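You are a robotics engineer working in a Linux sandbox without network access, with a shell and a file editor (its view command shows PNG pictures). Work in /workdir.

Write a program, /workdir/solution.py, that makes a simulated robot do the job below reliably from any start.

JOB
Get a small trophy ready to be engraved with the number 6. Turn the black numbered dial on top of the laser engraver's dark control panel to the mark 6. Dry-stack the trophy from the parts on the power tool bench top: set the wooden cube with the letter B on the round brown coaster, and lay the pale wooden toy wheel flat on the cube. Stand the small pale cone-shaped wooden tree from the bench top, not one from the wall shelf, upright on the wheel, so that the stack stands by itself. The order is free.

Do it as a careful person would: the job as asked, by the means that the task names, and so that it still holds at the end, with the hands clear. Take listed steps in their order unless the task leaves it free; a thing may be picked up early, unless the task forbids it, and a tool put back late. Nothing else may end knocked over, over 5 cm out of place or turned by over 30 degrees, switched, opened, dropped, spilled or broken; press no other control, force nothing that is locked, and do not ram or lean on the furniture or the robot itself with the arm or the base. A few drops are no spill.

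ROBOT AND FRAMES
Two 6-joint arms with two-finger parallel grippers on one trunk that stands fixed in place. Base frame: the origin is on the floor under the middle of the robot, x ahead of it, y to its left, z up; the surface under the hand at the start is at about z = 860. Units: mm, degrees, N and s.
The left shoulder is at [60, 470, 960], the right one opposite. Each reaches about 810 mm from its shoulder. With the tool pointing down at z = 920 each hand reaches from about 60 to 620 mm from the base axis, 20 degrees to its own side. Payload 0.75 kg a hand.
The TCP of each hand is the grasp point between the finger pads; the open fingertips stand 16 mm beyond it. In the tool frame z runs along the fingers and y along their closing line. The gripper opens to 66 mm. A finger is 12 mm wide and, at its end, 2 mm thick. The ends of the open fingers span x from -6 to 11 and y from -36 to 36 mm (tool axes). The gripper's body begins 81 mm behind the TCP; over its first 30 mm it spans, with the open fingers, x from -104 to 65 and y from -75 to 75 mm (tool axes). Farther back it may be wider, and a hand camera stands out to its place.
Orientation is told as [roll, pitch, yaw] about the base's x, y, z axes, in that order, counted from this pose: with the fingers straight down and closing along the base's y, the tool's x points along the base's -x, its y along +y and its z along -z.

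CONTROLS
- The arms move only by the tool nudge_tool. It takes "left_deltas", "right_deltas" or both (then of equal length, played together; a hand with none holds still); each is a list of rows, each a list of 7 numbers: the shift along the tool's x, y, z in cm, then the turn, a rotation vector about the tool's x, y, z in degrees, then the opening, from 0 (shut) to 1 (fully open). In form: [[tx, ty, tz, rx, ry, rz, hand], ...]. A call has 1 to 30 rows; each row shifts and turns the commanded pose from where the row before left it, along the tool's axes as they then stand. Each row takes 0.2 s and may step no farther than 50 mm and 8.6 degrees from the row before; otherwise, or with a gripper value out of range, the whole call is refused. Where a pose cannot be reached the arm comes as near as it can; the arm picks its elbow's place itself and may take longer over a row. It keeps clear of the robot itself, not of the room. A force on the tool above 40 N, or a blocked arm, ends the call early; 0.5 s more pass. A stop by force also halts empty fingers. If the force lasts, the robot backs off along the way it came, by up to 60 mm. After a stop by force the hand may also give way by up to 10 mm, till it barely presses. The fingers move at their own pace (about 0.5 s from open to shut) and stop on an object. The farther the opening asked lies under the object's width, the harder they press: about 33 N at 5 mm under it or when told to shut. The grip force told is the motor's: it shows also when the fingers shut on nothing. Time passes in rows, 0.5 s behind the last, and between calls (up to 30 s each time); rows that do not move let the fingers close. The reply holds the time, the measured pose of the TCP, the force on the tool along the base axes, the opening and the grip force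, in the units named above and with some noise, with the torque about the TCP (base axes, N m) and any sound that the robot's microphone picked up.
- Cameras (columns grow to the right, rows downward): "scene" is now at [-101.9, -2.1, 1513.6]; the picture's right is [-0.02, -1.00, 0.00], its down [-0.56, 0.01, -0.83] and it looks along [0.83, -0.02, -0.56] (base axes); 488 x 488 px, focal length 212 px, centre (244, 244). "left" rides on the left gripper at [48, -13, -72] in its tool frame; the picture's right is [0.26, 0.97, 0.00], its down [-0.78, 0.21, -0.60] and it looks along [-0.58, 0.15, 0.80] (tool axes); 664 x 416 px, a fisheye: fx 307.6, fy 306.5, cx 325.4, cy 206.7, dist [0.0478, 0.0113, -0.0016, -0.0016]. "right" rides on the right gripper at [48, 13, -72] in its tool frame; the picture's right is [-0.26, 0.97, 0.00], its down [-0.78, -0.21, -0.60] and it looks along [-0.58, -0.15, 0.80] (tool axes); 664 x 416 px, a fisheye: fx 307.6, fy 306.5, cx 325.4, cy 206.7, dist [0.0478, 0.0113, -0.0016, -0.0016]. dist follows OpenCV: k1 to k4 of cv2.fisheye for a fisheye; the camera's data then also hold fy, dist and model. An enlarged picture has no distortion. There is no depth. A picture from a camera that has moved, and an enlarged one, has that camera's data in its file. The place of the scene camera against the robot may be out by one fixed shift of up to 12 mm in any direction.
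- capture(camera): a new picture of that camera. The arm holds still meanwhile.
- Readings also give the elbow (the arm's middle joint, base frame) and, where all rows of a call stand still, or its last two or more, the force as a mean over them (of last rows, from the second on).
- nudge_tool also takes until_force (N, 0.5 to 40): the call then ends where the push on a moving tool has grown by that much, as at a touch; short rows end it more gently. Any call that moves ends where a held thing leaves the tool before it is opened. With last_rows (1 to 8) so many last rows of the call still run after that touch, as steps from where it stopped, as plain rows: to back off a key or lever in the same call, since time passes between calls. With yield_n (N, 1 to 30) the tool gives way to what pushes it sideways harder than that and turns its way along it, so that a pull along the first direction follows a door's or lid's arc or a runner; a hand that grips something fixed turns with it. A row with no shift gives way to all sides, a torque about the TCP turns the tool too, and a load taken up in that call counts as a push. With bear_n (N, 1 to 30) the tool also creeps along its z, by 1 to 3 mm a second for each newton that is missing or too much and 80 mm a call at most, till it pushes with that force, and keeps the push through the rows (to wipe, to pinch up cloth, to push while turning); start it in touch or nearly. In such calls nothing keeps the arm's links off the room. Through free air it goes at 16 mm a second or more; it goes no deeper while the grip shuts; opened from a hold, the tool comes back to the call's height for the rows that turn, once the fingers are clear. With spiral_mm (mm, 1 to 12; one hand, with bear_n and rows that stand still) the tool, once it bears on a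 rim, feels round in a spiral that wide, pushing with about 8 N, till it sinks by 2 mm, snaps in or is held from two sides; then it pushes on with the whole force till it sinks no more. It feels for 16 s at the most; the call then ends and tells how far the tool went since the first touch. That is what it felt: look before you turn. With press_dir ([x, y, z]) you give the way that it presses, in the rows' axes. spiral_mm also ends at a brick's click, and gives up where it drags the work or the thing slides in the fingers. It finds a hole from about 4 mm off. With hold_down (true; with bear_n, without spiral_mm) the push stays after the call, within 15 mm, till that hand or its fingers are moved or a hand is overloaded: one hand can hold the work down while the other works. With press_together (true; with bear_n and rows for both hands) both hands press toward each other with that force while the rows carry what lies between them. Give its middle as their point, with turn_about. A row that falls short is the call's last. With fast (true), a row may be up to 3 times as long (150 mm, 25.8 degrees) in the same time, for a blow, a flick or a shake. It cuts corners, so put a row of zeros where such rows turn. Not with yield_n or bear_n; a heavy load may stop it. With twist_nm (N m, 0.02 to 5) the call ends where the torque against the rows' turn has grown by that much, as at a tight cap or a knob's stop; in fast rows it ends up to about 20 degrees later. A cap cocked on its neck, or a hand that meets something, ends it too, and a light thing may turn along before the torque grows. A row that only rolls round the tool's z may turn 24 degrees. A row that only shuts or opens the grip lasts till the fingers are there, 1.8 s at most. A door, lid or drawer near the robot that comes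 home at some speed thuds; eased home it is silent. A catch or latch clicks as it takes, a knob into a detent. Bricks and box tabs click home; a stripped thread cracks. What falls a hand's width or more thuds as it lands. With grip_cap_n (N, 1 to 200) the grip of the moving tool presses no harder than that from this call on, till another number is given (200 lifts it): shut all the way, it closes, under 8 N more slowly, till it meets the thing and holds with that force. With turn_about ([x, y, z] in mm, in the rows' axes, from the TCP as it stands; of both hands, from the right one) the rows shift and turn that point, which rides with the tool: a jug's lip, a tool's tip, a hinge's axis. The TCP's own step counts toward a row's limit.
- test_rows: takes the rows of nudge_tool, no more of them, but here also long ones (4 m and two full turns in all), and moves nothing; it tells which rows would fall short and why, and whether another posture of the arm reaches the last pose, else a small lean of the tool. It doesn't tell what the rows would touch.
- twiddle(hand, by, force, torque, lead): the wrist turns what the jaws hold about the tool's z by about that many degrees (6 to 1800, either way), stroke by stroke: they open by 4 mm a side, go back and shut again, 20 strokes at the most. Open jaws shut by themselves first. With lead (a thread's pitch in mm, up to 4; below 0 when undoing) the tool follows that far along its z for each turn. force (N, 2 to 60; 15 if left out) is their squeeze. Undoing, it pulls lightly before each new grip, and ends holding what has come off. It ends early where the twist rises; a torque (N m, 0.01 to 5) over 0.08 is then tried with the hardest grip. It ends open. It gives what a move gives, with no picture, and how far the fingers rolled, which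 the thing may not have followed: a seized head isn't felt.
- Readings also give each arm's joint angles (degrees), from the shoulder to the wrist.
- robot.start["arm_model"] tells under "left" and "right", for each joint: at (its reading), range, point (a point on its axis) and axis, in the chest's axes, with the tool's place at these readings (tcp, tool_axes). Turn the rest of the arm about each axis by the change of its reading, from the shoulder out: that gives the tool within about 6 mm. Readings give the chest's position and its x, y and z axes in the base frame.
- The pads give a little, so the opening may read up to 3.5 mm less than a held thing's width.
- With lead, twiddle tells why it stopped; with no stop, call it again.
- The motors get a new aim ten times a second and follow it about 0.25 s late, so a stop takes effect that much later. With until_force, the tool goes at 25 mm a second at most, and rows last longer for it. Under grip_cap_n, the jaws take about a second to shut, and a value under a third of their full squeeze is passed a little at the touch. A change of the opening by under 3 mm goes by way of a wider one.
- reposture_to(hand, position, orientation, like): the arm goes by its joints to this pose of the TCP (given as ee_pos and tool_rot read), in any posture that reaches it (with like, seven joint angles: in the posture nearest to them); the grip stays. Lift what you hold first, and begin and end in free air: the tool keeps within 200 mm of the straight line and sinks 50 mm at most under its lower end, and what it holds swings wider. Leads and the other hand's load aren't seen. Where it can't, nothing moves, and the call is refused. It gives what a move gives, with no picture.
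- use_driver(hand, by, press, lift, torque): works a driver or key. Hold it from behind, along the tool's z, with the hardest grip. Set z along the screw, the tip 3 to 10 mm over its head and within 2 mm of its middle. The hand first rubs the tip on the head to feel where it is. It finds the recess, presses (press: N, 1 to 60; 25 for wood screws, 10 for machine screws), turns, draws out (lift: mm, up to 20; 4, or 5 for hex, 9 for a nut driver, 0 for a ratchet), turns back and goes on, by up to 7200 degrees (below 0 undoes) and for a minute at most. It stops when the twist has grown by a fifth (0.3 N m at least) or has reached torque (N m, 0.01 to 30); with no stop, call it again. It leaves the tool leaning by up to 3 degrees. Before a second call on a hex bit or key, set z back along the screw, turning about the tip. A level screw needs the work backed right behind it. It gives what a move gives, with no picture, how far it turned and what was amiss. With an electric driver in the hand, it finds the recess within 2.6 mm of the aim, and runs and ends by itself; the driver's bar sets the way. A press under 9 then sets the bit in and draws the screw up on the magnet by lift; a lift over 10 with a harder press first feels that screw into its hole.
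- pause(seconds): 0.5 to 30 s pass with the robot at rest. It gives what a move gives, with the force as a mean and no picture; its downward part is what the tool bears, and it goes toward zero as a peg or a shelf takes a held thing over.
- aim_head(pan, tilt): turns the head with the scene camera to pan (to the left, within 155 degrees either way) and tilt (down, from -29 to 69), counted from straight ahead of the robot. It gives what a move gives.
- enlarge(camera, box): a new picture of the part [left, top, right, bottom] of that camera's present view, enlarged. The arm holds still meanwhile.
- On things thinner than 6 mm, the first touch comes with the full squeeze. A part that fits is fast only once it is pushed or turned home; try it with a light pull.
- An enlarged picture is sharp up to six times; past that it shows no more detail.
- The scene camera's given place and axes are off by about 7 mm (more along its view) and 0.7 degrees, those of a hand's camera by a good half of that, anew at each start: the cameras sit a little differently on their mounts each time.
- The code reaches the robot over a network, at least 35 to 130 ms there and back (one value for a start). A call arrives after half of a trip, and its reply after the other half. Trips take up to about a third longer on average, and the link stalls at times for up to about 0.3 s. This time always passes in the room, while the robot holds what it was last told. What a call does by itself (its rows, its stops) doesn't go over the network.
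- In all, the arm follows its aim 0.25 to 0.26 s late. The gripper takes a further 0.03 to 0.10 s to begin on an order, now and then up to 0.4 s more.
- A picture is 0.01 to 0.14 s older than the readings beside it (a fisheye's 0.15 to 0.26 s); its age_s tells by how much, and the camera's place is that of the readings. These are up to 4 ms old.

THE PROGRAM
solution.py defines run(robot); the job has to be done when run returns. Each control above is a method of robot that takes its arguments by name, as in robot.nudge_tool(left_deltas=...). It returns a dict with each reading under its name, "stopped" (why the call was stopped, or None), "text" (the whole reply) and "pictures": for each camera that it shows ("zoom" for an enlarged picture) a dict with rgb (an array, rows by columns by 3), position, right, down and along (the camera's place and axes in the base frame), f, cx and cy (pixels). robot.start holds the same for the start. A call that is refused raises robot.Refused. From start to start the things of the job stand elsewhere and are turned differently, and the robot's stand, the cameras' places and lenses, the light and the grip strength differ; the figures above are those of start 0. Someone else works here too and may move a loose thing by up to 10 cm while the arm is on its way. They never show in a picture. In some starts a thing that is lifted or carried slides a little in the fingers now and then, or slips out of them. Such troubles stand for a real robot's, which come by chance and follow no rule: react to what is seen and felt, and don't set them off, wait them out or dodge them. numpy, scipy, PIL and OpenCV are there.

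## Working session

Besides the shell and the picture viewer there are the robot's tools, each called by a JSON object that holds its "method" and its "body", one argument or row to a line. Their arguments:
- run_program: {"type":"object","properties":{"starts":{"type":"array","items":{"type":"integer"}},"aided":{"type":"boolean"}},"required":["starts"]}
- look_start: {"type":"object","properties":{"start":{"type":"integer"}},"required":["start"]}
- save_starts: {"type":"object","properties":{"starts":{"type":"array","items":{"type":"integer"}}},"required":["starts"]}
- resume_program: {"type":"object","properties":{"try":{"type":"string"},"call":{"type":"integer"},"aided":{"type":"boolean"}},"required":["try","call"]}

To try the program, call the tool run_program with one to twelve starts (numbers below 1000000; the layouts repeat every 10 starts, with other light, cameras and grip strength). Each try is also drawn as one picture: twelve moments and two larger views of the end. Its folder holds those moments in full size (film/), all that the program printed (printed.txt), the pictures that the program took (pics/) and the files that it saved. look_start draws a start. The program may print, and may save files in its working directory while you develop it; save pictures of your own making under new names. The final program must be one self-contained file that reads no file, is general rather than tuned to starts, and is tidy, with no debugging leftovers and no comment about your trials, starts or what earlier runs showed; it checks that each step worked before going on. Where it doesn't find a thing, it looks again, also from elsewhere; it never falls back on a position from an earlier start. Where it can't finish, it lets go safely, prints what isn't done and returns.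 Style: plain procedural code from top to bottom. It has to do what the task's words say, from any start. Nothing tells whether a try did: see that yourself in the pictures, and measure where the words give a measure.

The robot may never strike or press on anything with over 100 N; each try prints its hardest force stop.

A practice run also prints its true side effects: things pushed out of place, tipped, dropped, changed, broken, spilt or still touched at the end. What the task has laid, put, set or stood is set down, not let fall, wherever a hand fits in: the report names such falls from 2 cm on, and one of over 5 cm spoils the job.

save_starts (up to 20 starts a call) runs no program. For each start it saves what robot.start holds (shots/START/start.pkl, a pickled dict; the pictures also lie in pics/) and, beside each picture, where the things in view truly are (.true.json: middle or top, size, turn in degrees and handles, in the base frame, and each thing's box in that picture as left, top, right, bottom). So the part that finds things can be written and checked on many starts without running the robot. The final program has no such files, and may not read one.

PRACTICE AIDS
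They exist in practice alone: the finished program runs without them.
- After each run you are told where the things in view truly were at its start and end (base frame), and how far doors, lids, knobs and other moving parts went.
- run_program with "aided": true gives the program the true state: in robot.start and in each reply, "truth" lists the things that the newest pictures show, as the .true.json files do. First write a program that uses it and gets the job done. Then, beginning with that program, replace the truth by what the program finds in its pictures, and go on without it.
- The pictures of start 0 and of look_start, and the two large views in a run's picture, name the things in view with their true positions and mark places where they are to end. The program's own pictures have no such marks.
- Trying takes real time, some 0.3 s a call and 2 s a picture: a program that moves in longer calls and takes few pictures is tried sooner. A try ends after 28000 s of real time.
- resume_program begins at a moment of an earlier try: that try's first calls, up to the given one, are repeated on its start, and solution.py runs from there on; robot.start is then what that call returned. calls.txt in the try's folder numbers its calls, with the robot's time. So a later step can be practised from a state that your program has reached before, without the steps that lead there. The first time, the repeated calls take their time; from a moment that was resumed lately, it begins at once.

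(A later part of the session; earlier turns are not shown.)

View /workdir/runs/028_start82/film.png

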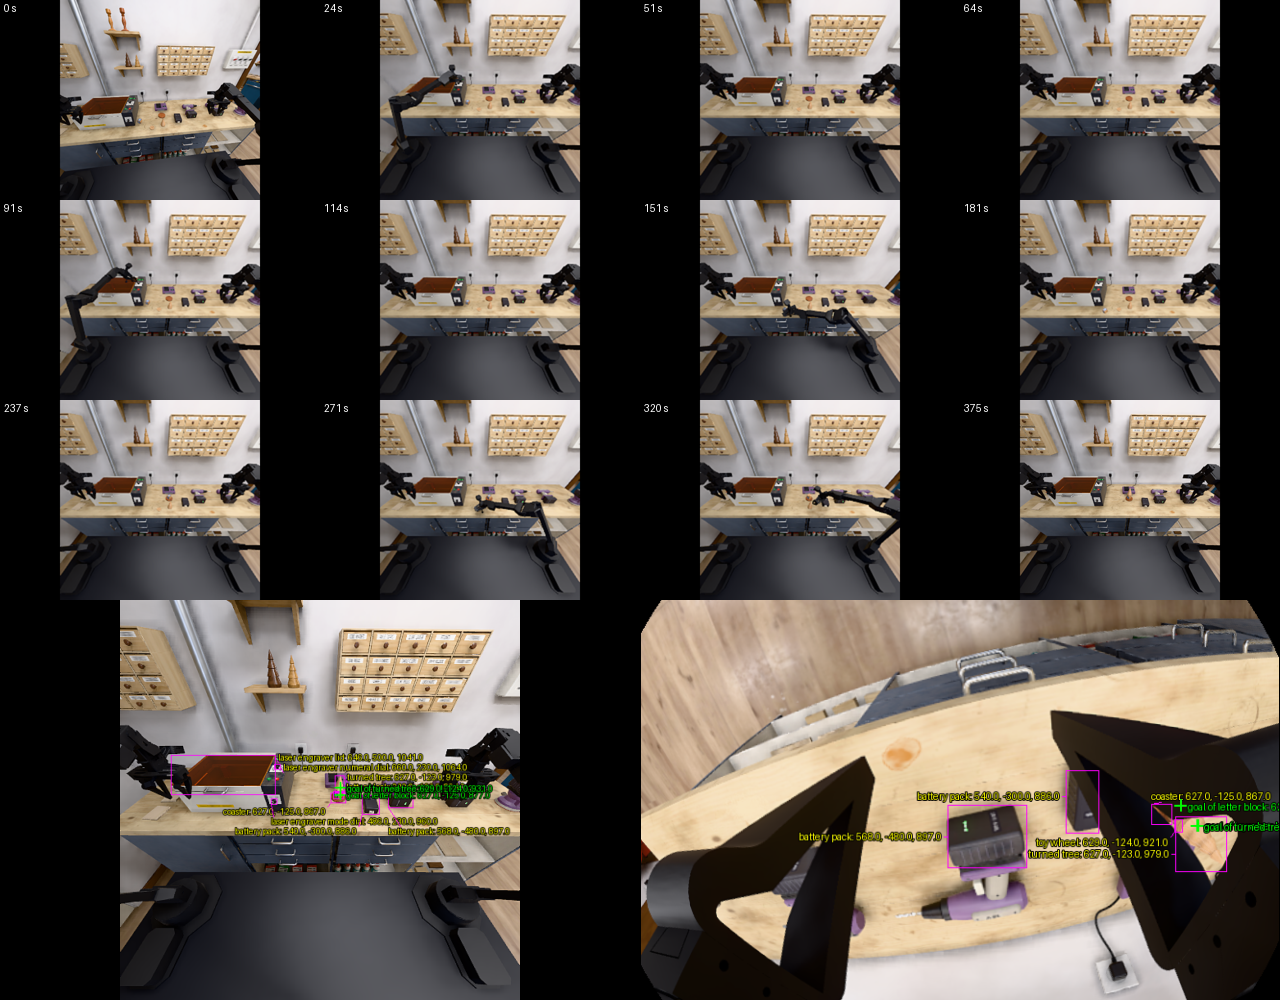

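{"method": "run_program", "body": {
  "starts": [86,87,88,89,90,91,92,93,94]
}}

```text
start 86: the program ran to its end; ended at 317 s after 151 calls; force stops 0; side effects: none; picture: runs/029_start86/film.png
truly, at the start (base frame, mm): laser engraver numeral dial middle [610.0, 180.0, 1064.0], turned to 90.0 degrees (shut 0.0, open 270.0); letter block middle [336.0, 74.0, 880.0], turned -90.0 degrees; coaster middle [524.0, 6.0, 867.0], turned 80.0 degrees; toy wheel middle [400.0, -50.0, 867.0], turned 90.0 degrees; turned tree middle [430.0, -170.0, 911.0], turned 90.0 degrees; laser engraver lid middle [596.0, 450.0, 1041.0], turned to -0.0 degrees (shut 0.0, open 92.0); battery pack release button middle [435.0, -345.0, 882.0], turned to -0.0 degrees (shut 0.0, open 12.0); battery pack middle [518.0, -530.0, 897.0], turned -139.0 degrees; battery pack middle [490.0, -350.0, 886.0], turned -95.0 degrees; laser engraver mode dial middle [436.0, 180.0, 960.0], turned to -0.0 degrees (shut 0.0, open 90.0); cordless drill trigger middle [638.0, -563.0, 897.0], slid to -0.0 (shut 0.0, open 8.0); cordless drill middle [630.0, -560.0, 897.0], turned -83.0 degrees
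truly, at the end (base frame, mm): laser engraver numeral dial middle [610.0, 180.0, 1064.0], turned to 179.5 degrees (shut 0.0, open 270.0); letter block middle [526.0, 8.0, 894.0], turned -136.0 degrees; coaster middle [525.0, 7.0, 867.0], turned 80.0 degrees; toy wheel middle [526.0, 8.0, 921.0], turned 98.0 degrees; turned tree middle [524.0, 9.0, 979.0], turned 113.0 degrees; laser engraver lid middle [596.0, 450.0, 1041.0], turned to -0.0 degrees (shut 0.0, open 92.0); battery pack release button middle [435.0, -345.0, 882.0], turned to -0.0 degrees (shut 0.0, open 12.0); battery pack middle [518.0, -530.0, 897.0], turned -139.0 degrees; battery pack middle [490.0, -350.0, 886.0], turned -95.0 degrees; laser engraver mode dial middle [436.0, 180.0, 960.0], turned to -0.0 degrees (shut 0.0, open 90.0); cordless drill trigger middle [638.0, -563.0, 897.0], slid to -0.0 (shut 0.0, open 8.0); cordless drill middle [630.0, -560.0, 897.0], turned -83.0 degrees
truly, parts that move: laser engraver numeral dial turns from 0 (shut) to 270 (open) degrees: 90 at the start, 90 to 179.5 on the way, 179.5 at the end; laser engraver lid turns from 0 (shut) to 92 (open) degrees: -0 at the start, -0 to -0 on the way, -0 at the end; battery pack release button turns from 0 (shut) to 12 (open) degrees: -0 at the start, -0 to -0 on the way, -0 at the end; laser engraver mode dial turns from 0 (shut) to 90 (open) degrees: -0 at the start, -0 to -0 on the way, -0 at the end; cordless drill trigger slides from 0 (shut) to 8 (open) mm: -0 at the start, -0 to -0 on the way, -0 at the end; laser engraver start button slides from 0 (shut) to 4 (open) mm: -0 at the start, -0 to -0 on the way, -0 at the end; laser engraver stop button slides from 0 (shut) to 4 (open) mm: -0 at the start, -0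 to -0 on the way, -0 at the end; power tool bench second upper drawer slides from 0 (shut) to 336 (open) mm: 0 at the start, 0 to 0 on the way, 0 at the end
The job is done.
calls 151 real 680

start 87: the program ran to its end; ended at 264 s after 128 calls; force stops 0; side effects: none; picture: runs/029_start87/film.png
truly, at the start (base frame, mm): laser engraver numeral dial middle [560.0, 230.0, 1064.0], turned to 90.0 degrees (shut 0.0, open 270.0); letter block middle [326.0, 206.0, 880.0], turned -58.0 degrees; coaster middle [490.0, 63.0, 867.0], turned -90.0 degrees; toy wheel middle [350.0, 0.0, 867.0], turned 90.0 degrees; turned tree middle [380.0, -120.0, 911.0], turned 90.0 degrees; laser engraver lid middle [546.0, 500.0, 1041.0], turned to -0.0 degrees (shut 0.0, open 92.0); battery pack middle [468.0, -480.0, 897.0], turned -139.0 degrees; laser engraver mode dial middle [386.0, 230.0, 960.0], turned to -0.0 degrees (shut 0.0, open 90.0); battery pack release button middle [385.0, -295.0, 882.0], turned to -0.0 degrees (shut 0.0, open 12.0); battery pack middle [440.0, -300.0, 886.0], turned -95.0 degrees; cordless drill trigger middle [588.0, -513.0, 897.0], slid to -0.0 (shut 0.0, open 8.0); cordless drill middle [580.0, -510.0, 897.0], turned -83.0 degrees
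truly, at the end (base frame, mm): laser engraver numeral dial middle [560.0, 230.0, 1064.0], turned to 179.0 degrees (shut 0.0, open 270.0); letter block middle [492.0, 64.0, 894.0], turned -94.0 degrees; coaster middle [490.0, 63.0, 867.0], turned -90.0 degrees; toy wheel middle [492.0, 65.0, 921.0], turned 138.0 degrees; turned tree middle [491.0, 66.0, 979.0], turned 150.0 degrees; laser engraver lid middle [546.0, 500.0, 1041.0], turned to -0.0 degrees (shut 0.0, open 92.0); battery pack middle [468.0, -480.0, 897.0], turned -139.0 degrees; laser engraver mode dial middle [386.0, 230.0, 960.0], turned to -0.0 degrees (shut 0.0, open 90.0); battery pack release button middle [385.0, -295.0, 882.0], turned to -0.0 degrees (shut 0.0, open 12.0); battery pack middle [440.0, -300.0, 886.0], turned -95.0 degrees; cordless drill trigger middle [588.0, -513.0, 897.0], slid to -0.0 (shut 0.0, open 8.0); cordless drill middle [580.0, -510.0, 897.0], turned -83.0 degrees
truly, parts that move: laser engraver numeral dial turns from 0 (shut) to 270 (open) degrees: 90 at the start, 90 to 179 on the way, 179 at the end; laser engraver lid turns from 0 (shut) to 92 (open) degrees: -0 at the start, -0 to -0 on the way, -0 at the end; laser engraver mode dial turns from 0 (shut) to 90 (open) degrees: -0 at the start, -0 to -0 on the way, -0 at the end; battery pack release button turns from 0 (shut) to 12 (open) degrees: -0 at the start, -0 to -0 on the way, -0 at the end; cordless drill trigger slides from 0 (shut) to 8 (open) mm: -0 at the start, -0 to -0 on the way, -0 at the end; laser engraver stop button slides from 0 (shut) to 4 (open) mm: -0 at the start, -0 to -0 on the way, -0 at the end; laser engraver start button slides from 0 (shut) to 4 (open) mm: -0 at the start, -0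 to -0 on the way, -0 at the end; power tool bench second upper drawer slides from 0 (shut) to 336 (open) mm: 0 at the start, 0 to 0 on the way, 0 at the end
The job is done.
calls 128 real 612

start 88: the program ran to its end; ended at 323 s after 158 calls; force stops 0; side effects: none; picture: runs/029_start88/film.png
truly, at the start (base frame, mm): laser engraver numeral dial middle [560.0, 230.0, 1064.0], turned to 90.0 degrees (shut 0.0, open 270.0); letter block middle [380.0, 91.0, 880.0], turned 129.0 degrees; coaster middle [511.0, 39.0, 867.0], turned -142.0 degrees; toy wheel middle [350.0, 0.0, 867.0], turned 90.0 degrees; turned tree middle [380.0, -120.0, 911.0], turned 90.0 degrees; laser engraver lid middle [546.0, 500.0, 1041.0], turned to -0.0 degrees (shut 0.0, open 92.0); laser engraver start button middle [450.0, 250.0, 1054.0], slid to -0.0 (shut 0.0, open 4.0); battery pack middle [468.0, -480.0, 897.0], turned -139.0 degrees; laser engraver mode dial middle [386.0, 230.0, 960.0], turned to -0.0 degrees (shut 0.0, open 90.0); battery pack release button middle [385.0, -295.0, 882.0], turned to -0.0 degrees (shut 0.0, open 12.0); battery pack middle [440.0, -300.0, 886.0], turned -95.0 degrees; cordless drill trigger middle [588.0, -513.0, 897.0], slid to -0.0 (shut 0.0, open 8.0); cordless drill middle [580.0, -510.0, 897.0], turned -83.0 degrees
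truly, at the end (base frame, mm): laser engraver numeral dial middle [560.0, 230.0, 1064.0], turned to 179.5 degrees (shut 0.0, open 270.0); letter block middle [512.0, 41.0, 894.0], turned 143.0 degrees; coaster middle [511.0, 39.0, 867.0], turned -142.0 degrees; toy wheel middle [512.0, 43.0, 921.0], turned 112.0 degrees; turned tree middle [512.0, 45.0, 979.0], turned 121.0 degrees; laser engraver lid middle [546.0, 500.0, 1041.0], turned to -0.0 degrees (shut 0.0, open 92.0); battery pack middle [468.0, -480.0, 897.0], turned -139.0 degrees; laser engraver mode dial middle [386.0, 230.0, 960.0], turned to -0.0 degrees (shut 0.0, open 90.0); battery pack release button middle [385.0, -295.0, 882.0], turned to -0.0 degrees (shut 0.0, open 12.0); battery pack middle [440.0, -300.0, 886.0], turned -95.0 degrees; cordless drill trigger middle [588.0, -513.0, 897.0], slid to -0.0 (shut 0.0, open 8.0); cordless drill middle [580.0, -510.0, 897.0], turned -83.0 degrees
truly, parts that move: laser engraver numeral dial turns from 0 (shut) to 270 (open) degrees: 90 at the start, 90 to 186.7 on the way, 179.5 at the end; laser engraver lid turns from 0 (shut) to 92 (open) degrees: -0 at the start, -0 to -0 on the way, -0 at the end; laser engraver start button slides from 0 (shut) to 4 (open) mm: -0 at the start, -0 to -0 on the way, -0 at the end; laser engraver mode dial turns from 0 (shut) to 90 (open) degrees: -0 at the start, -0 to -0 on the way, -0 at the end; battery pack release button turns from 0 (shut) to 12 (open) degrees: -0 at the start, -0 to -0 on the way, -0 at the end; cordless drill trigger slides from 0 (shut) to 8 (open) mm: -0 at the start, -0 to -0 on the way, -0 at the end; laser engraver stop button slides from 0 (shut) to 4 (open) mm: -0 at the start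, -0 to -0 on the way, -0 at the end; power tool bench second upper drawer slides from 0 (shut) to 336 (open) mm: 0 at the start, 0 to 0 on the way, 0 at the end
The job is done.
calls 158 real 689

start 89: the program ran to its end; ended at 265 s after 128 calls; force stops 0; side effects: none; picture: runs/029_start89/film.png
truly, at the start (base frame, mm): laser engraver numeral dial middle [560.0, 230.0, 1064.0], turned to 90.0 degrees (shut 0.0, open 270.0); letter block middle [316.0, 92.0, 880.0], turned 83.0 degrees; coaster middle [493.0, 28.0, 867.0], turned -73.0 degrees; toy wheel middle [350.0, 0.0, 867.0], turned 90.0 degrees; turned tree middle [380.0, -120.0, 911.0], turned 90.0 degrees; laser engraver lid middle [546.0, 500.0, 1041.0], turned to -0.0 degrees (shut 0.0, open 92.0); battery pack middle [468.0, -480.0, 897.0], turned -139.0 degrees; laser engraver mode dial middle [386.0, 230.0, 960.0], turned to -0.0 degrees (shut 0.0, open 90.0); battery pack release button middle [385.0, -295.0, 882.0], turned to -0.0 degrees (shut 0.0, open 12.0); battery pack middle [440.0, -300.0, 886.0], turned -95.0 degrees; cordless drill trigger middle [588.0, -513.0, 897.0], slid to -0.0 (shut 0.0, open 8.0); cordless drill middle [580.0, -510.0, 897.0], turned -83.0 degrees
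truly, at the end (base frame, mm): laser engraver numeral dial middle [560.0, 230.0, 1064.0], turned to 179.0 degrees (shut 0.0, open 270.0); letter block middle [495.0, 26.0, 894.0], turned 44.0 degrees; coaster middle [493.0, 28.0, 867.0], turned -73.0 degrees; toy wheel middle [496.0, 25.0, 921.0], turned 107.0 degrees; turned tree middle [496.0, 25.0, 979.0], turned 107.0 degrees; laser engraver lid middle [546.0, 500.0, 1041.0], turned to -0.0 degrees (shut 0.0, open 92.0); battery pack middle [468.0, -480.0, 897.0], turned -139.0 degrees; laser engraver mode dial middle [386.0, 230.0, 960.0], turned to -0.0 degrees (shut 0.0, open 90.0); battery pack release button middle [385.0, -295.0, 882.0], turned to -0.0 degrees (shut 0.0, open 12.0); battery pack middle [440.0, -300.0, 886.0], turned -95.0 degrees; cordless drill trigger middle [588.0, -513.0, 897.0], slid to -0.0 (shut 0.0, open 8.0); cordless drill middle [580.0, -510.0, 897.0], turned -83.0 degrees
truly, parts that move: laser engraver numeral dial turns from 0 (shut) to 270 (open) degrees: 90 at the start, 90 to 179 on the way, 179 at the end; laser engraver lid turns from 0 (shut) to 92 (open) degrees: -0 at the start, -0 to -0 on the way, -0 at the end; laser engraver mode dial turns from 0 (shut) to 90 (open) degrees: -0 at the start, -0 to -0 on the way, -0 at the end; battery pack release button turns from 0 (shut) to 12 (open) degrees: -0 at the start, -0 to -0 on the way, -0 at the end; cordless drill trigger slides from 0 (shut) to 8 (open) mm: -0 at the start, -0 to -0 on the way, -0 at the end; laser engraver stop button slides from 0 (shut) to 4 (open) mm: -0 at the start, -0 to -0 on the way, -0 at the end; laser engraver start button slides from 0 (shut) to 4 (open) mm: -0 at the start, -0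 to -0 on the way, -0 at the end; power tool bench second upper drawer slides from 0 (shut) to 336 (open) mm: 0 at the start, 0 to 0 on the way, 0 at the end
The job is done.
calls 128 real 598

start 90: the program ran to its end; ended at 263 s after 129 calls; force stops 0; side effects: none; picture: runs/029_start90/film.png
truly, at the start (base frame, mm): laser engraver numeral dial middle [560.0, 130.0, 1064.0], turned to 90.0 degrees (shut 0.0, open 270.0); letter block middle [371.0, 67.0, 880.0], turned -112.0 degrees; coaster middle [451.0, -79.0, 867.0], turned -107.0 degrees; toy wheel middle [350.0, -100.0, 867.0], turned 90.0 degrees; turned tree middle [380.0, -220.0, 911.0], turned 90.0 degrees; laser engraver lid middle [546.0, 400.0, 1041.0], turned to -0.0 degrees (shut 0.0, open 92.0); battery pack release button middle [385.0, -395.0, 882.0], turned to -0.0 degrees (shut 0.0, open 12.0); battery pack middle [440.0, -400.0, 886.0], turned -95.0 degrees; battery pack middle [468.0, -580.0, 897.0], turned -139.0 degrees; laser engraver start button middle [450.0, 150.0, 1054.0], slid to -0.0 (shut 0.0, open 4.0); laser engraver mode dial middle [386.0, 130.0, 960.0], turned to -0.0 degrees (shut 0.0, open 90.0); cordless drill middle [580.0, -610.0, 897.0], turned -83.0 degrees; cordless drill trigger middle [588.0, -613.0, 897.0], slid to -0.0 (shut 0.0, open 8.0)
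truly, at the end (base frame, mm): laser engraver numeral dial middle [560.0, 130.0, 1064.0], turned to 179.5 degrees (shut 0.0, open 270.0); letter block middle [452.0, -77.0, 894.0], turned -161.0 degrees; coaster middle [451.0, -78.0, 867.0], turned -107.0 degrees; toy wheel middle [453.0, -77.0, 921.0], turned 57.0 degrees; turned tree middle [454.0, -79.0, 979.0], turned 102.0 degrees; laser engraver lid middle [546.0, 400.0, 1041.0], turned to -0.0 degrees (shut 0.0, open 92.0); battery pack release button middle [385.0, -395.0, 882.0], turned to -0.0 degrees (shut 0.0, open 12.0); battery pack middle [440.0, -400.0, 886.0], turned -95.0 degrees; battery pack middle [468.0, -580.0, 897.0], turned -139.0 degrees; laser engraver start button middle [450.0, 150.0, 1054.0], slid to -0.0 (shut 0.0, open 4.0); laser engraver mode dial middle [386.0, 130.0, 960.0], turned to -0.0 degrees (shut 0.0, open 90.0); cordless drill middle [580.0, -610.0, 897.0], turned -83.0 degrees; cordless drill trigger middle [588.0, -613.0, 897.0], slid to -0.0 (shut 0.0, open 8.0)
truly, parts that move: laser engraver numeral dial turns from 0 (shut) to 270 (open) degrees: 90 at the start, 90 to 179.5 on the way, 179.5 at the end; laser engraver lid turns from 0 (shut) to 92 (open) degrees: -0 at the start, -0 to -0 on the way, -0 at the end; battery pack release button turns from 0 (shut) to 12 (open) degrees: -0 at the start, -0 to -0 on the way, -0 at the end; laser engraver start button slides from 0 (shut) to 4 (open) mm: -0 at the start, -0 to -0 on the way, -0 at the end; laser engraver mode dial turns from 0 (shut) to 90 (open) degrees: -0 at the start, -0 to -0 on the way, -0 at the end; cordless drill trigger slides from 0 (shut) to 8 (open) mm: -0 at the start, -0 to -0 on the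 way, -0 at the end; laser engraver stop button slides from 0 (shut) to 4 (open) mm: -0 at the start, -0 to -0 on the way, -0 at the end; power tool bench second upper drawer slides from 0 (shut) to 336 (open) mm: 0 at the start, 0 to 0 on the way, 0 at the end
The job is done.
calls 129 real 553

start 91: the program ran to its end; ended at 271 s after 128 calls; force stops 0; side effects: none; picture: runs/029_start91/film.png
truly, at the start (base frame, mm): laser engraver numeral dial middle [560.0, 180.0, 1064.0], turned to 90.0 degrees (shut 0.0, open 270.0); letter block middle [309.0, 55.0, 880.0], turned -25.0 degrees; coaster middle [458.0, -7.0, 867.0], turned -18.0 degrees; toy wheel middle [350.0, -50.0, 867.0], turned 90.0 degrees; turned tree middle [380.0, -170.0, 911.0], turned 90.0 degrees; laser engraver lid middle [546.0, 450.0, 1041.0], turned to -0.0 degrees (shut 0.0, open 92.0); battery pack release button middle [385.0, -345.0, 882.0], turned to -0.0 degrees (shut 0.0, open 12.0); battery pack middle [468.0, -530.0, 897.0], turned -139.0 degrees; battery pack middle [440.0, -350.0, 886.0], turned -95.0 degrees; laser engraver mode dial middle [386.0, 180.0, 960.0], turned to -0.0 degrees (shut 0.0, open 90.0); cordless drill trigger middle [588.0, -563.0, 897.0], slid to -0.0 (shut 0.0, open 8.0); cordless drill middle [580.0, -560.0, 897.0], turned -83.0 degrees
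truly, at the end (base frame, mm): laser engraver numeral dial middle [560.0, 180.0, 1064.0], turned to 181.0 degrees (shut 0.0, open 270.0); letter block middle [461.0, -8.0, 894.0], turned -40.0 degrees; coaster middle [459.0, -6.0, 867.0], turned -18.0 degrees; toy wheel middle [462.0, -8.0, 921.0], turned 83.0 degrees; turned tree middle [461.0, -9.0, 979.0], turned 96.0 degrees; laser engraver lid middle [546.0, 450.0, 1041.0], turned to -0.0 degrees (shut 0.0, open 92.0); battery pack release button middle [385.0, -345.0, 882.0], turned to -0.0 degrees (shut 0.0, open 12.0); battery pack middle [468.0, -530.0, 897.0], turned -139.0 degrees; battery pack middle [440.0, -350.0, 886.0], turned -95.0 degrees; laser engraver start button middle [450.0, 200.0, 1054.0], slid to -0.0 (shut 0.0, open 4.0); laser engraver mode dial middle [386.0, 180.0, 960.0], turned to -0.0 degrees (shut 0.0, open 90.0); cordless drill trigger middle [588.0, -563.0, 897.0], slid to -0.0 (shut 0.0, open 8.0); cordless drill middle [580.0, -560.0, 897.0], turned -83.0 degrees
truly, parts that move: laser engraver numeral dial turns from 0 (shut) to 270 (open) degrees: 90 at the start, 90 to 181.2 on the way, 181 at the end; laser engraver lid turns from 0 (shut) to 92 (open) degrees: -0 at the start, -0 to -0 on the way, -0 at the end; battery pack release button turns from 0 (shut) to 12 (open) degrees: -0 at the start, -0 to -0 on the way, -0 at the end; laser engraver mode dial turns from 0 (shut) to 90 (open) degrees: -0 at the start, -0 to -0 on the way, -0 at the end; cordless drill trigger slides from 0 (shut) to 8 (open) mm: -0 at the start, -0 to -0 on the way, -0 at the end; laser engraver start button slides from 0 (shut) to 4 (open) mm: -0 at the start, -0 to -0 on the way, -0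 at the end; laser engraver stop button slides from 0 (shut) to 4 (open) mm: -0 at the start, -0 to -0 on the way, -0 at the end; power tool bench second upper drawer slides from 0 (shut) to 336 (open) mm: 0 at the start, 0 to 0 on the way, 0 at the end
The job is done.
calls 128 real 636

start 92: the program ran to its end; ended at 394 s after 181 calls; force stops 0; side effects: none; picture: runs/029_start92/film.png
truly, at the start (base frame, mm): laser engraver numeral dial middle [660.0, 230.0, 1064.0], turned to 90.0 degrees (shut 0.0, open 270.0); letter block middle [546.0, 132.0, 880.0], turned -118.0 degrees; coaster middle [627.0, -125.0, 867.0], turned -100.0 degrees; toy wheel middle [450.0, 0.0, 867.0], turned 90.0 degrees; turned tree middle [480.0, -120.0, 911.0], turned 90.0 degrees; laser engraver start button middle [550.0, 250.0, 1054.0], slid to -0.0 (shut 0.0, open 4.0); laser engraver mode dial middle [486.0, 230.0, 960.0], turned to -0.0 degrees (shut 0.0, open 90.0); laser engraver lid middle [646.0, 500.0, 1041.0], turned to -0.0 degrees (shut 0.0, open 92.0); battery pack middle [568.0, -480.0, 897.0], turned -139.0 degrees; battery pack release button middle [485.0, -295.0, 882.0], turned to -0.0 degrees (shut 0.0, open 12.0); battery pack middle [540.0, -300.0, 886.0], turned -95.0 degrees
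truly, at the end (base frame, mm): laser engraver numeral dial middle [660.0, 230.0, 1064.0], turned to 179.6 degrees (shut 0.0, open 270.0); letter block middle [628.0, -127.0, 894.0], turned -150.0 degrees; coaster middle [627.0, -125.0, 867.0], turned -100.0 degrees; toy wheel middle [627.0, -126.0, 921.0], turned 90.0 degrees; turned tree middle [628.0, -127.0, 979.0], turned 77.0 degrees; laser engraver start button middle [550.0, 250.0, 1054.0], slid to -0.0 (shut 0.0, open 4.0); laser engraver mode dial middle [486.0, 230.0, 960.0], turned to -0.0 degrees (shut 0.0, open 90.0); laser engraver lid middle [646.0, 500.0, 1041.0], turned to -0.0 degrees (shut 0.0, open 92.0); battery pack middle [568.0, -480.0, 897.0], turned -139.0 degrees; battery pack release button middle [485.0, -295.0, 882.0], turned to -0.0 degrees (shut 0.0, open 12.0); battery pack middle [540.0, -300.0, 886.0], turned -95.0 degrees
truly, parts that move: laser engraver numeral dial turns from 0 (shut) to 270 (open) degrees: 90 at the start, 89.9 to 179.6 on the way, 179.6 at the end; laser engraver start button slides from 0 (shut) to 4 (open) mm: -0 at the start, -0 to -0 on the way, -0 at the end; laser engraver mode dial turns from 0 (shut) to 90 (open) degrees: -0 at the start, -0 to -0 on the way, -0 at the end; laser engraver lid turns from 0 (shut) to 92 (open) degrees: -0 at the start, -0 to -0 on the way, -0 at the end; battery pack release button turns from 0 (shut) to 12 (open) degrees: -0 at the start, -0 to -0 on the way, -0 at the end; laser engraver stop button slides from 0 (shut) to 4 (open) mm: -0 at the start, -0 to -0 on the way, -0 at the end; power tool bench second upper drawer slides from 0 (shut) to 336 (open) mm: 0 at the start, 0 to 0 on the way, 0 at the end; power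 tool bench second centre drawer slides from 0 (shut) to 336 (open) mm: 0 at the start, 0 to 0 on the way, 0 at the end
The job is done.
calls 181 real 836

start 93: the program ran to its end; ended at 264 s after 129 calls; force stops 0; side effects: none; picture: runs/029_start93/film.png
truly, at the start (base frame, mm): laser engraver numeral dial middle [560.0, 130.0, 1064.0], turned to 90.0 degrees (shut 0.0, open 270.0); letter block middle [351.0, 130.0, 880.0], turned 132.0 degrees; coaster middle [526.0, -150.0, 867.0], turned 45.0 degrees; toy wheel middle [350.0, -100.0, 867.0], turned 90.0 degrees; turned tree middle [380.0, -220.0, 911.0], turned 90.0 degrees; laser engraver lid middle [546.0, 400.0, 1041.0], turned to -0.0 degrees (shut 0.0, open 92.0); battery pack release button middle [385.0, -395.0, 882.0], turned to -0.0 degrees (shut 0.0, open 12.0); battery pack middle [440.0, -400.0, 886.0], turned -95.0 degrees; battery pack middle [468.0, -580.0, 897.0], turned -139.0 degrees; laser engraver mode dial middle [386.0, 130.0, 960.0], turned to -0.0 degrees (shut 0.0, open 90.0); cordless drill middle [580.0, -610.0, 897.0], turned -83.0 degrees; cordless drill trigger middle [588.0, -613.0, 897.0], slid to -0.0 (shut 0.0, open 8.0)
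truly, at the end (base frame, mm): laser engraver numeral dial middle [560.0, 130.0, 1064.0], turned to 180.5 degrees (shut 0.0, open 270.0); letter block middle [529.0, -148.0, 894.0], turned 134.0 degrees; coaster middle [527.0, -150.0, 867.0], turned 45.0 degrees; toy wheel middle [528.0, -148.0, 921.0], turned 75.0 degrees; turned tree middle [526.0, -149.0, 979.0], turned 84.0 degrees; laser engraver lid middle [546.0, 400.0, 1041.0], turned to -0.0 degrees (shut 0.0, open 92.0); battery pack release button middle [385.0, -395.0, 882.0], turned to -0.0 degrees (shut 0.0, open 12.0); battery pack middle [440.0, -400.0, 886.0], turned -95.0 degrees; battery pack middle [468.0, -580.0, 897.0], turned -139.0 degrees; laser engraver start button middle [450.0, 150.0, 1054.0], slid to -0.0 (shut 0.0, open 4.0); laser engraver mode dial middle [386.0, 130.0, 960.0], turned to -0.0 degrees (shut 0.0, open 90.0); cordless drill middle [580.0, -610.0, 897.0], turned -83.0 degrees; cordless drill trigger middle [588.0, -613.0, 897.0], slid to -0.0 (shut 0.0, open 8.0)
truly, parts that move: laser engraver numeral dial turns from 0 (shut) to 270 (open) degrees: 90 at the start, 90 to 180.5 on the way, 180.5 at the end; laser engraver lid turns from 0 (shut) to 92 (open) degrees: -0 at the start, -0 to -0 on the way, -0 at the end; battery pack release button turns from 0 (shut) to 12 (open) degrees: -0 at the start, -0 to -0 on the way, -0 at the end; laser engraver mode dial turns from 0 (shut) to 90 (open) degrees: -0 at the start, -0 to -0 on the way, -0 at the end; cordless drill trigger slides from 0 (shut) to 8 (open) mm: -0 at the start, -0 to -0 on the way, -0 at the end; laser engraver start button slides from 0 (shut) to 4 (open) mm: -0 at the start, -0 to -0 on the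 way, -0 at the end; laser engraver stop button slides from 0 (shut) to 4 (open) mm: -0 at the start, -0 to -0 on the way, -0 at the end; power tool bench second upper drawer slides from 0 (shut) to 336 (open) mm: 0 at the start, 0 to 0 on the way, 0 at the end
The job is done.
calls 129 real 582

start 94: the program ran to its end; ended at 267 s after 128 calls; force stops 0; side effects: none; picture: runs/029_start94/film.png
truly, at the start (base frame, mm): laser engraver numeral dial middle [560.0, 330.0, 1064.0], turned to 90.0 degrees (shut 0.0, open 270.0); letter block middle [338.0, 176.0, 880.0], turned 130.0 degrees; coaster middle [630.0, 153.0, 867.0], turned -180.0 degrees; toy wheel middle [350.0, 100.0, 867.0], turned 90.0 degrees; turned tree middle [380.0, -20.0, 911.0], turned 90.0 degrees; laser engraver start button middle [450.0, 350.0, 1054.0], slid to -0.0 (shut 0.0, open 4.0); laser engraver stop button middle [450.0, 310.0, 1054.0], slid to -0.0 (shut 0.0, open 4.0); laser engraver mode dial middle [386.0, 330.0, 960.0], turned to -0.0 degrees (shut 0.0, open 90.0); laser engraver lid middle [546.0, 600.0, 1041.0], turned to -0.0 degrees (shut 0.0, open 92.0); battery pack release button middle [473.0, -435.0, 897.0], turned to -0.0 degrees (shut 0.0, open 12.0); battery pack middle [468.0, -380.0, 897.0], turned -139.0 degrees; cordless drill trigger middle [588.0, -413.0, 897.0], slid to -0.0 (shut 0.0, open 8.0); battery pack release button middle [385.0, -195.0, 882.0], turned to -0.0 degrees (shut 0.0, open 12.0); battery pack middle [468.0, -730.0, 897.0], turned -167.0 degrees; cordless drill middle [580.0, -410.0, 897.0], turned -83.0 degrees; battery pack middle [440.0, -200.0, 886.0], turned -95.0 degrees
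truly, at the end (base frame, mm): laser engraver numeral dial middle [560.0, 330.0, 1064.0], turned to 180.8 degrees (shut 0.0, open 270.0); letter block middle [632.0, 154.0, 894.0], turned 165.0 degrees; coaster middle [631.0, 153.0, 867.0], turned -180.0 degrees; toy wheel middle [631.0, 155.0, 921.0], turned 112.0 degrees; turned tree middle [630.0, 157.0, 979.0], turned 125.0 degrees; laser engraver start button middle [450.0, 350.0, 1054.0], slid to -0.0 (shut 0.0, open 4.0); laser engraver stop button middle [450.0, 310.0, 1054.0], slid to -0.0 (shut 0.0, open 4.0); laser engraver mode dial middle [386.0, 330.0, 960.0], turned to -0.0 degrees (shut 0.0, open 90.0); laser engraver lid middle [546.0, 600.0, 1041.0], turned to -0.0 degrees (shut 0.0, open 92.0); battery pack release button middle [473.0, -435.0, 897.0], turned to -0.0 degrees (shut 0.0, open 12.0); battery pack middle [468.0, -380.0, 897.0], turned -139.0 degrees; cordless drill trigger middle [588.0, -413.0, 897.0], slid to -0.0 (shut 0.0, open 8.0); battery pack release button middle [385.0, -195.0, 882.0], turned to -0.0 degrees (shut 0.0, open 12.0); battery pack middle [468.0, -730.0, 897.0], turned -167.0 degrees; cordless drill middle [580.0, -410.0, 897.0], turned -83.0 degrees; battery pack middle [440.0, -200.0, 886.0], turned -95.0 degrees
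truly, parts that move: laser engraver numeral dial turns from 0 (shut) to 270 (open) degrees: 90 at the start, 90 to 181.5 on the way, 180.8 at the end; laser engraver start button slides from 0 (shut) to 4 (open) mm: -0 at the start, -0 to -0 on the way, -0 at the end; laser engraver stop button slides from 0 (shut) to 4 (open) mm: -0 at the start, -0 to -0 on the way, -0 at the end; laser engraver mode dial turns from 0 (shut) to 90 (open) degrees: -0 at the start, -0 to -0 on the way, -0 at the end; laser engraver lid turns from 0 (shut) to 92 (open) degrees: -0 at the start, -0 to -0 on the way, -0 at the end; battery pack release button turns from 0 (shut) to 12 (open) degrees: -0 at the start, -0 to -0 on the way, -0 at the end; cordless drill trigger slides from 0 (shut) to 8 (open) mm: -0 at the start, -0 to -0 on the way, -0 at the end; battery pack release button turns from 0 (shut) to 12 (open) degrees: -0 at the start, -0 to -0 on the way, -0 at the end
The job is done.
calls 128 real 590
```

```bash
cd /workdir; for f in runs/028_start* runs/029_start*; do r=$(basename $f); echo $r plans $(grep -c PLAN $f/log.txt) unlocated $(grep -cE "look  w" $f/log.txt) maxF $(grep -oE " F[0-9]+" $f/log.txt | tr -d ' F' | sort -n | tail -1) failed-go $(grep -cE "go . [0-9]+ False" $f/log.txt); done; cat dev/s2_arm.py
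```

```text
028_start80 plans 3 unlocated 4 maxF 25 failed-go 0
028_start81 plans 3 unlocated 2 maxF 32 failed-go 0
028_start82 plans 4 unlocated 4 maxF 31 failed-go 0
028_start83 plans 3 unlocated 4 maxF 29 failed-go 0
028_start84 plans 4 unlocated 4 maxF 30 failed-go 0
028_start85 plans 3 unlocated 5 maxF 29 failed-go 0
029_start86 plans 3 unlocated 4 maxF 31 failed-go 0
029_start87 plans 3 unlocated 3 maxF 32 failed-go 0
029_start88 plans 3 unlocated 4 maxF 36 failed-go 0
029_start89 plans 3 unlocated 2 maxF 30 failed-go 0
029_start90 plans 3 unlocated 2 maxF 24 failed-go 0
029_start91 plans 3 unlocated 2 maxF 30 failed-go 0
029_start92 plans 4 unlocated 4 maxF 31 failed-go 0
029_start93 plans 3 unlocated 2 maxF 30 failed-go 0
029_start94 plans 3 unlocated 3 maxF 33 failed-go 0


# ---------------------------------------------------------------- the arms

def read_pose(reply, name):
    pose = frame(reply[name + "_ee_pos"])
    turn = Rotation.from_euler("xyz", reply[name + "_tool_rot"], degrees=True)
    pose[:3, :3] = turn.as_matrix() @ np.diag([-1.0, 1.0, -1.0])
    return pose


def leaning(position, azimuth, tilt):
    """Tool poses whose fingers close along a level line and lean by tilt toward the azimuth."""
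    level = frame(position, np.multiply.outer(azimuth, (0, 0, 1)))
    return level @ frame(turn=np.multiply.outer(180 - np.asarray(tilt), (0, 1, 0)))


def lean_of(pose):
    azimuth = heading(pose[..., :3, 1]) - 90
    local = frame(turn=np.multiply.outer(-azimuth, (0, 0, 1))) @ pose
    return wrap(azimuth), np.degrees(np.arctan2(local[..., 0, 2], -local[..., 2, 2]))


def joints(arm, read):
    """Swing, lift, elbow bend, forearm roll, wrist bend and tool roll for poses as they read."""
    x, y, z = np.moveaxis(read[..., :3, 3] - HAND * read[..., :3, 2] - arm["shoulder"], -1, 0)
    cos = (x * x + y * y + z * z - UPPER_ARM ** 2 - FOREARM ** 2) / (2 * UPPER_ARM * FOREARM)
    bend = np.arccos(np.clip(cos, -1, 1))
    lift = np.arctan2(np.hypot(x, y), z) - np.arctan2(FOREARM * np.sin(bend), UPPER_ARM + FOREARM * np.cos(bend))
    swing, lift, bend = np.degrees([np.arctan2(y, x), lift, bend])
    rest = np.swapaxes(leaning((0, 0, 0), swing, 180 - lift - bend), -1, -2) @ read
    wrist = np.degrees([np.arctan2(rest[..., 1, 2], rest[..., 0, 2]), np.arccos(np.clip(rest[..., 2, 2], -1, 1)),
                        np.arctan2(rest[..., 2, 1], -rest[..., 2, 0])])
    return np.stack([swing, lift, bend, *wrist], axis=-1)


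def pose_from_joints(arm, angles):
    pose = frame(arm["shoulder"])
    for angle, axis, link in zip(angles, [2, 1, 1, 2, 1, 2], [0, 0, UPPER_ARM, FOREARM, 0, HAND]):
        pose = pose @ frame((0, 0, link), angle * np.eye(3)[axis])
    return pose


def to_true(arm, angles, nudge=0):
    """The true tool pose at these readings of the joints."""
    error = arm["error"]["mean"][arm["own"]] + nudge
    return shifted(pose_from_joints(arm, angles + error[3:]), error[:3])


def to_joints(arm, poses):
    """What the joints read at true tool poses."""
    error = arm["error"]["mean"][arm["own"]]
    return joints(arm, shifted(poses, -error[:3])) - error[3:]


def tool_pose(arm, nudge=0):
    return to_true(arm, joints(arm, arm["read"]), nudge)


def joint_room(angles):
    """Degrees left before the nearest joint limit, the stretched elbow or the straight wrist."""
    low, high = np.array([-170, -60, 12, -170, 8, -170]), np.array([170, 80, 150, 170, 124, 170])
    return np.minimum(angles - low, high - angles).min(-1)


def new_arms(start):
    error = {"mean": np.zeros(len(ERROR_SPREAD)), "doubt": np.diag(ERROR_SPREAD ** 2)}
    arms = []
    for name, own in [("left", np.r_[0:3, 3:9]), ("right", np.r_[0:3, 9:15])]:
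        arm = {"name": name, "error": error, "own": own, "trim": np.zeros(6), "rising": np.full(6, 0.5),
               "opening": 1.0, "target": None, "part": None, "held": None, "failed": [],
               "shoulder": np.add(start["arm_model"][name]["point"][1], start["chest position"])}
        take_reading(arm, start)
        arm["aim"], arm["home"] = arm["read"], joints(arm, arm["read"])
        arm["camera"] = np.linalg.inv(arm["read"]) @ as_view(start["pictures"][name])["pose"]
        arms.append(arm)
    return arms


def take_reading(arm, reply):
    arm["read"] = read_pose(reply, arm["name"])
    arm["width"] = reply[arm["name"] + "_grip_width"]
    arm["joints"] = reply[arm["name"] + "_joint angles"]


def lag_at(arm, angles):
    """How far friction and weight keep each joint from its aim, given the way it last went."""
    reach = np.dot([UPPER_ARM, FOREARM], np.sin(np.radians(np.cumsum(angles[1:3]))))
    falling, rising = JOINT_LAG + np.outer(SHOULDER_LAG_PER_MM * reach, np.eye(6)[1])
    return falling + (rising - falling) * arm["rising"] + arm["trim"]


def resting_aim(arm):
    """The aim at which the arm stays where it is without pushing any way."""
    arm["rising"] = np.full(6, 0.5)
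    angles = joints(arm, arm["read"])
    return pose_from_joints(arm, angles - lag_at(arm, angles))


def reset_aim(robot, arm):
    """Make the arm's aim known: order the pose at which it already stands."""
    arm["aim"] = aim = resting_aim(arm)
    turn = Rotation.from_matrix(aim[:3, :3] @ np.diag([-1.0, 1.0, -1.0])).as_euler("xyz", degrees=True)
    try:
        take_reading(arm, robot.reposture_to(hand=arm["name"], position=aim[:3, 3].tolist(),
                                             orientation=turn.tolist(), like=arm["joints"]))
    except robot.Refused:
        arm["aim"] = arm["read"]


def send_aims(robot, arm, corners, openings):
    """Lead the arm's aim through poses, then the fingers through openings. Tells whether all of that ran."""
    aims = np.vstack([between(one, other, 48, 8.4) for one, other in zip([arm["aim"], *corners], corners)])
    openings = [arm["opening"]] * len(aims) + list(openings)
    aims = np.stack([arm["aim"], *aims, *[aims[-1]] * (len(openings) - len(aims))])
    steps = np.linalg.inv(aims[:-1]) @ aims[1:]
    rows = np.column_stack([steps[:, :3, 3] / 10, turn_of(steps), openings]).round(6)
    for first in range(0, len(rows), 30):
        reply = robot.nudge_tool(**{arm["name"] + "_deltas": rows[first:first + 30].tolist()})
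        take_reading(arm, reply)
        arm["aim"], arm["opening"] = aims[:first + 31][-1], openings[:first + 30][-1]
        if reply["stopped"] or "out of reach" in reply["text"] or distance(arm["aim"], arm["read"]) > 70:
            print(f"The {arm['name']} arm did not get through its move: {reply['stopped'] or 'out of reach'}")
            reset_aim(robot, arm)
            return False
    return True


def blend(start, end, shares):
    """The poses at these shares of the straight way from start to end."""
    return offset(start, np.outer(shares, change_to(start, end)), start[:3, 3])


def between(start, end, step=20.0, turn_step=4.0):
    """Evenly spaced poses along the straight way from start to end, the end included."""
    count = int(max(distance(start, end) / step, np.linalg.norm(turn_of(np.linalg.inv(start) @ end)) / turn_step)) + 1
    return blend(start, end, np.arange(1, count + 1) / count)


def follow(robot, arm, poses, touching=False, tries=3):
    """Go through true poses and ease into the last, aiming each joint ahead by its lag."""
    path = np.vstack([joints(arm, arm["read"]), to_joints(arm, poses)])
    aims, before = [], path[0]
    for angles in [*path[1:-1], *np.outer([0.45, 0.15, 0], path[-2] - path[-1]) + path[-1]]:
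        moves = abs(angles - before) > 0.1
        arm["rising"] = np.where(moves, angles > before, arm["rising"])
        before = np.where(moves, angles, before)
        aims.append(pose_from_joints(arm, angles - lag_at(arm, angles)))
    done = send_aims(robot, arm, aims, [arm["opening"]])
    reached = joints(arm, arm["read"])
    if done and not touching:
        arm["trim"] = np.clip(arm["trim"] + 0.7 * (reached - path[-1]), -1.2, 1.2)
    if not done and reached[2] < STRETCHED and tries > 1:
        nearest = np.linalg.norm(path[1:] - reached, axis=1).argmin()
        return follow(robot, arm, poses[nearest:], touching, tries - 1)
    return done


def settle(robot, arm, goal, within=2.0):
    """Go slowly to a true pose and correct until the readings agree."""
    for _ in range(5):
        if not follow(robot, arm, between(tool_pose(arm), goal, 6, 2)):
            return False
        if distance(tool_pose(arm), goal) < within:
            break
    return distance(tool_pose(arm), goal) < within + 3


def set_opening(robot, arm, width, rows=4):
    """Relax the arm and move the fingers by degrees to a width; 0 shuts them with full force."""
    send_aims(robot, arm, [resting_aim(arm)], [])
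    openings = np.linspace(arm["width"], width, rows + 1)[1:].clip(0, OPEN_WIDTH) / OPEN_WIDTH
    arm["opening"] = openings[0]
    return send_aims(robot, arm, [arm["aim"]], [*openings[1:], openings[-1]])


# ---------------------------------------------------------------- the hand cameras

def hand_view(robot, world, arm):
    """A picture from the hand with the fingers masked. It renews the hand's true pose if it shows enough bench."""
    view = dict(as_view(robot.capture(camera=arm["name"])["pictures"][arm["name"]]), pose=arm["camera"])
    hull = np.add(FINGER_HULL, (0, (arm["width"] - OPEN_WIDTH) / 2, 0))
    hull = np.vstack([hull * share + hull[:, None] * (1 - share) for share in (0.2, 0.5)]).reshape(-1, 3)
    view["hidden"] = grow(hull_mask(view, project(view, hull)) | hull_mask(view, project(view, hull * (1, -1, 1))), 4)
    view["load"] = grow(cover(view, {arm["part"]: arm["held"]} if arm["part"] else {}), 8)
    view["located"] = locate_hand(arm, view, world["ground"])
    view["pose"] = tool_pose(arm) @ arm["camera"]
    return view


def calibrate_camera(arm, picture):
    """Find where the camera sits on the hand from where the open fingertips show."""
    view = dict(as_view(picture), pose=arm["camera"])
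    pose, score = fit(view, "fingers", np.eye(4), [12, 12, 14, 0, 0, 0])
    pose, score = fit(view, "fingers", pose, [4, 4, 8, 0, 0, 0])
    if score > 0.4:
        arm["camera"] = np.linalg.inv(pose) @ arm["camera"]
    return score > 0.4


def grain(rgb, mask):
    """Fine detail of the brightness within the mask."""
    level, weight = colours(rgb, 1.1)[..., 0], mask.astype(np.float32)
    return (level - blur(level * weight, 6) / (blur(weight, 6) + 1e-4)) * weight


def match_patches(expected, known, seen, reach, half=20):
    """Middles of patches of the expected picture, and where they show in the seen one."""
    seen = cv2.copyMakeBorder(seen, reach, reach, reach, reach, cv2.BORDER_CONSTANT)
    pairs = []
    for v in range(half, expected.shape[0] - half, 14):
        for u in range(half, expected.shape[1] - half, 14):
            patch = np.s_[v - half:v + half + 1, u - half:u + half + 1]
            if known[patch].mean() < 0.9:
                continue
            window = seen[v - half:v + half + 2 * reach + 1, u - half:u + half + 2 * reach + 1]
            scores = cv2.matchTemplate(window + np.float32(1e-4) * (np.indices(window.shape).sum(0) % 2 > 0),
                                       expected[patch], cv2.TM_CCOEFF_NORMED)
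            _, best, _, (du, dv) = cv2.minMaxLoc(scores)
            if best > 0.55 and 0 < du < 2 * reach and 0 < dv < 2 * reach:
                pairs.append((u, v, u + du - reach, v + dv - reach))
    return np.array(pairs, float).reshape(-1, 4)


def agreed_change(slopes, misses, tolerance):
    """The pose change on which most matches agree, and which those are."""
    prior = np.diag(1 / np.array([15, 15, 15, 4, 4, 4.0]) ** 2)
    normal, pull = np.einsum("nij,nik->njk", slopes, slopes), np.einsum("nij,ni->nj", slopes, misses)
    picks = np.random.default_rng(0).integers(len(misses), size=(500, 4))
    changes = np.linalg.solve(normal[picks].sum(1) + prior, pull[picks].sum(1)[..., None])[..., 0]
    errors = np.linalg.norm(np.einsum("nij,kj->kni", slopes, changes) - misses, axis=-1)
    error = errors[np.minimum(errors, tolerance).sum(1).argmin()]
    for _ in range(6):
        weight = 1 / (1 + (2 * error / tolerance) ** 2) ** 2
        change = np.linalg.solve(np.tensordot(weight, normal, 1) + prior, weight @ pull)
        error = np.linalg.norm(slopes @ change - misses, axis=-1)
    return change, error < tolerance


def locate_hand(arm, view, ground):
    """Renew the arm's error by matching its picture to the top view of the bench."""
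    pixels = pixel_grid(view["rgb"].shape)
    clear = ~view["hidden"] & ~view["load"] & grow(blur(view["rgb"].max(-1), 2) > 12, -4)
    seen, pose = grain(view["rgb"], clear), tool_pose(arm)
    for reach, tolerance in [(55, 6), (16, 3), (6, 2)]:
        view["pose"] = pose @ arm["camera"]
        points = on_plane(view, pixels, BENCH_Z)
        spots = project(ground, points)
        known = (sample(ground["flat"].astype(np.float32), spots) > 0.99) & (rays(view, pixels)[..., 2] < -0.22)
        pairs = match_patches(grain(sample(ground["rgb"], spots), known), known & clear, seen, reach)
        if len(pairs) < 12:
            return False
        points = on_plane(view, pairs[:, :2], BENCH_Z)
        cameras = offset(pose, np.eye(6) / 10, pose[:3, 3]) @ arm["camera"]
        nudged = [project(dict(view, pose=camera), points) for camera in cameras]
        slopes = (np.stack(nudged, -1) - pairs[:, :2, None]) * 10
        change, agree = agreed_change(slopes, pairs[:, 2:] - pairs[:, :2], tolerance)
        pose = offset(pose, change, pose[:3, 3])
    doubt = np.linalg.pinv(np.einsum("nij,nik->jk", slopes[agree], slopes[agree]))
    return agree.sum() >= 20 and doubt.max() < 1 and correct_arm(arm, pose, SIGHT_DOUBT + 4 * doubt)


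def see_panel(view, world, arm):
    """Renew the arm's error from where the control panel shows in its picture, and tell whether it does."""
    panel = world["poses"]["panel"]
    small = dict(view, rgb=cv2.resize(view["rgb"], None, fx=0.25, fy=0.25, interpolation=cv2.INTER_AREA),
                 hidden=view["hidden"][2::4, 2::4], focal=view["focal"] / 4, centre=(view["centre"] - 1.5) / 4)
    for height in (0, 10, -10):
        pose, _ = fit(small, "panel", lifted(panel, height), [28, 28, 8, 4, 4, 5])
        for spread in (4, 2):
            pose, score = fit(view, "panel", pose, [spread] * 6)
        from_tool = np.linalg.inv(tool_pose(arm)) @ pose
        if score > GOOD_FIT["knob"] and correct_arm(arm, panel @ np.linalg.inv(from_tool), 4 * SIGHT_DOUBT):
            world["poses"]["knob"] = tool_pose(arm) @ from_tool
            return True
    return False


def correct_arm(arm, pose, doubt):
    """Weigh a sighting of the tool's true pose into what is known of the errors (a Kalman filter's step)."""
    error, now = arm["error"], tool_pose(arm)
    miss = change_to(now, pose)
    if np.linalg.norm(miss[:3]) > 55 or np.linalg.norm(miss[3:]) > 12:
        return False
    slopes = np.zeros((6, len(ERROR_SPREAD)))
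    slopes[:, arm["own"]] = np.transpose([change_to(now, tool_pose(arm, nudge)) for nudge in np.eye(9)])
    before = error["doubt"] + np.diag((0.06 * ERROR_SPREAD) ** 2)
    gain = before @ slopes.T @ np.linalg.inv(slopes @ before @ slopes.T + doubt)
    error["mean"], error["doubt"] = error["mean"] + gain @ miss, before - gain @ slopes @ before
    return True
```

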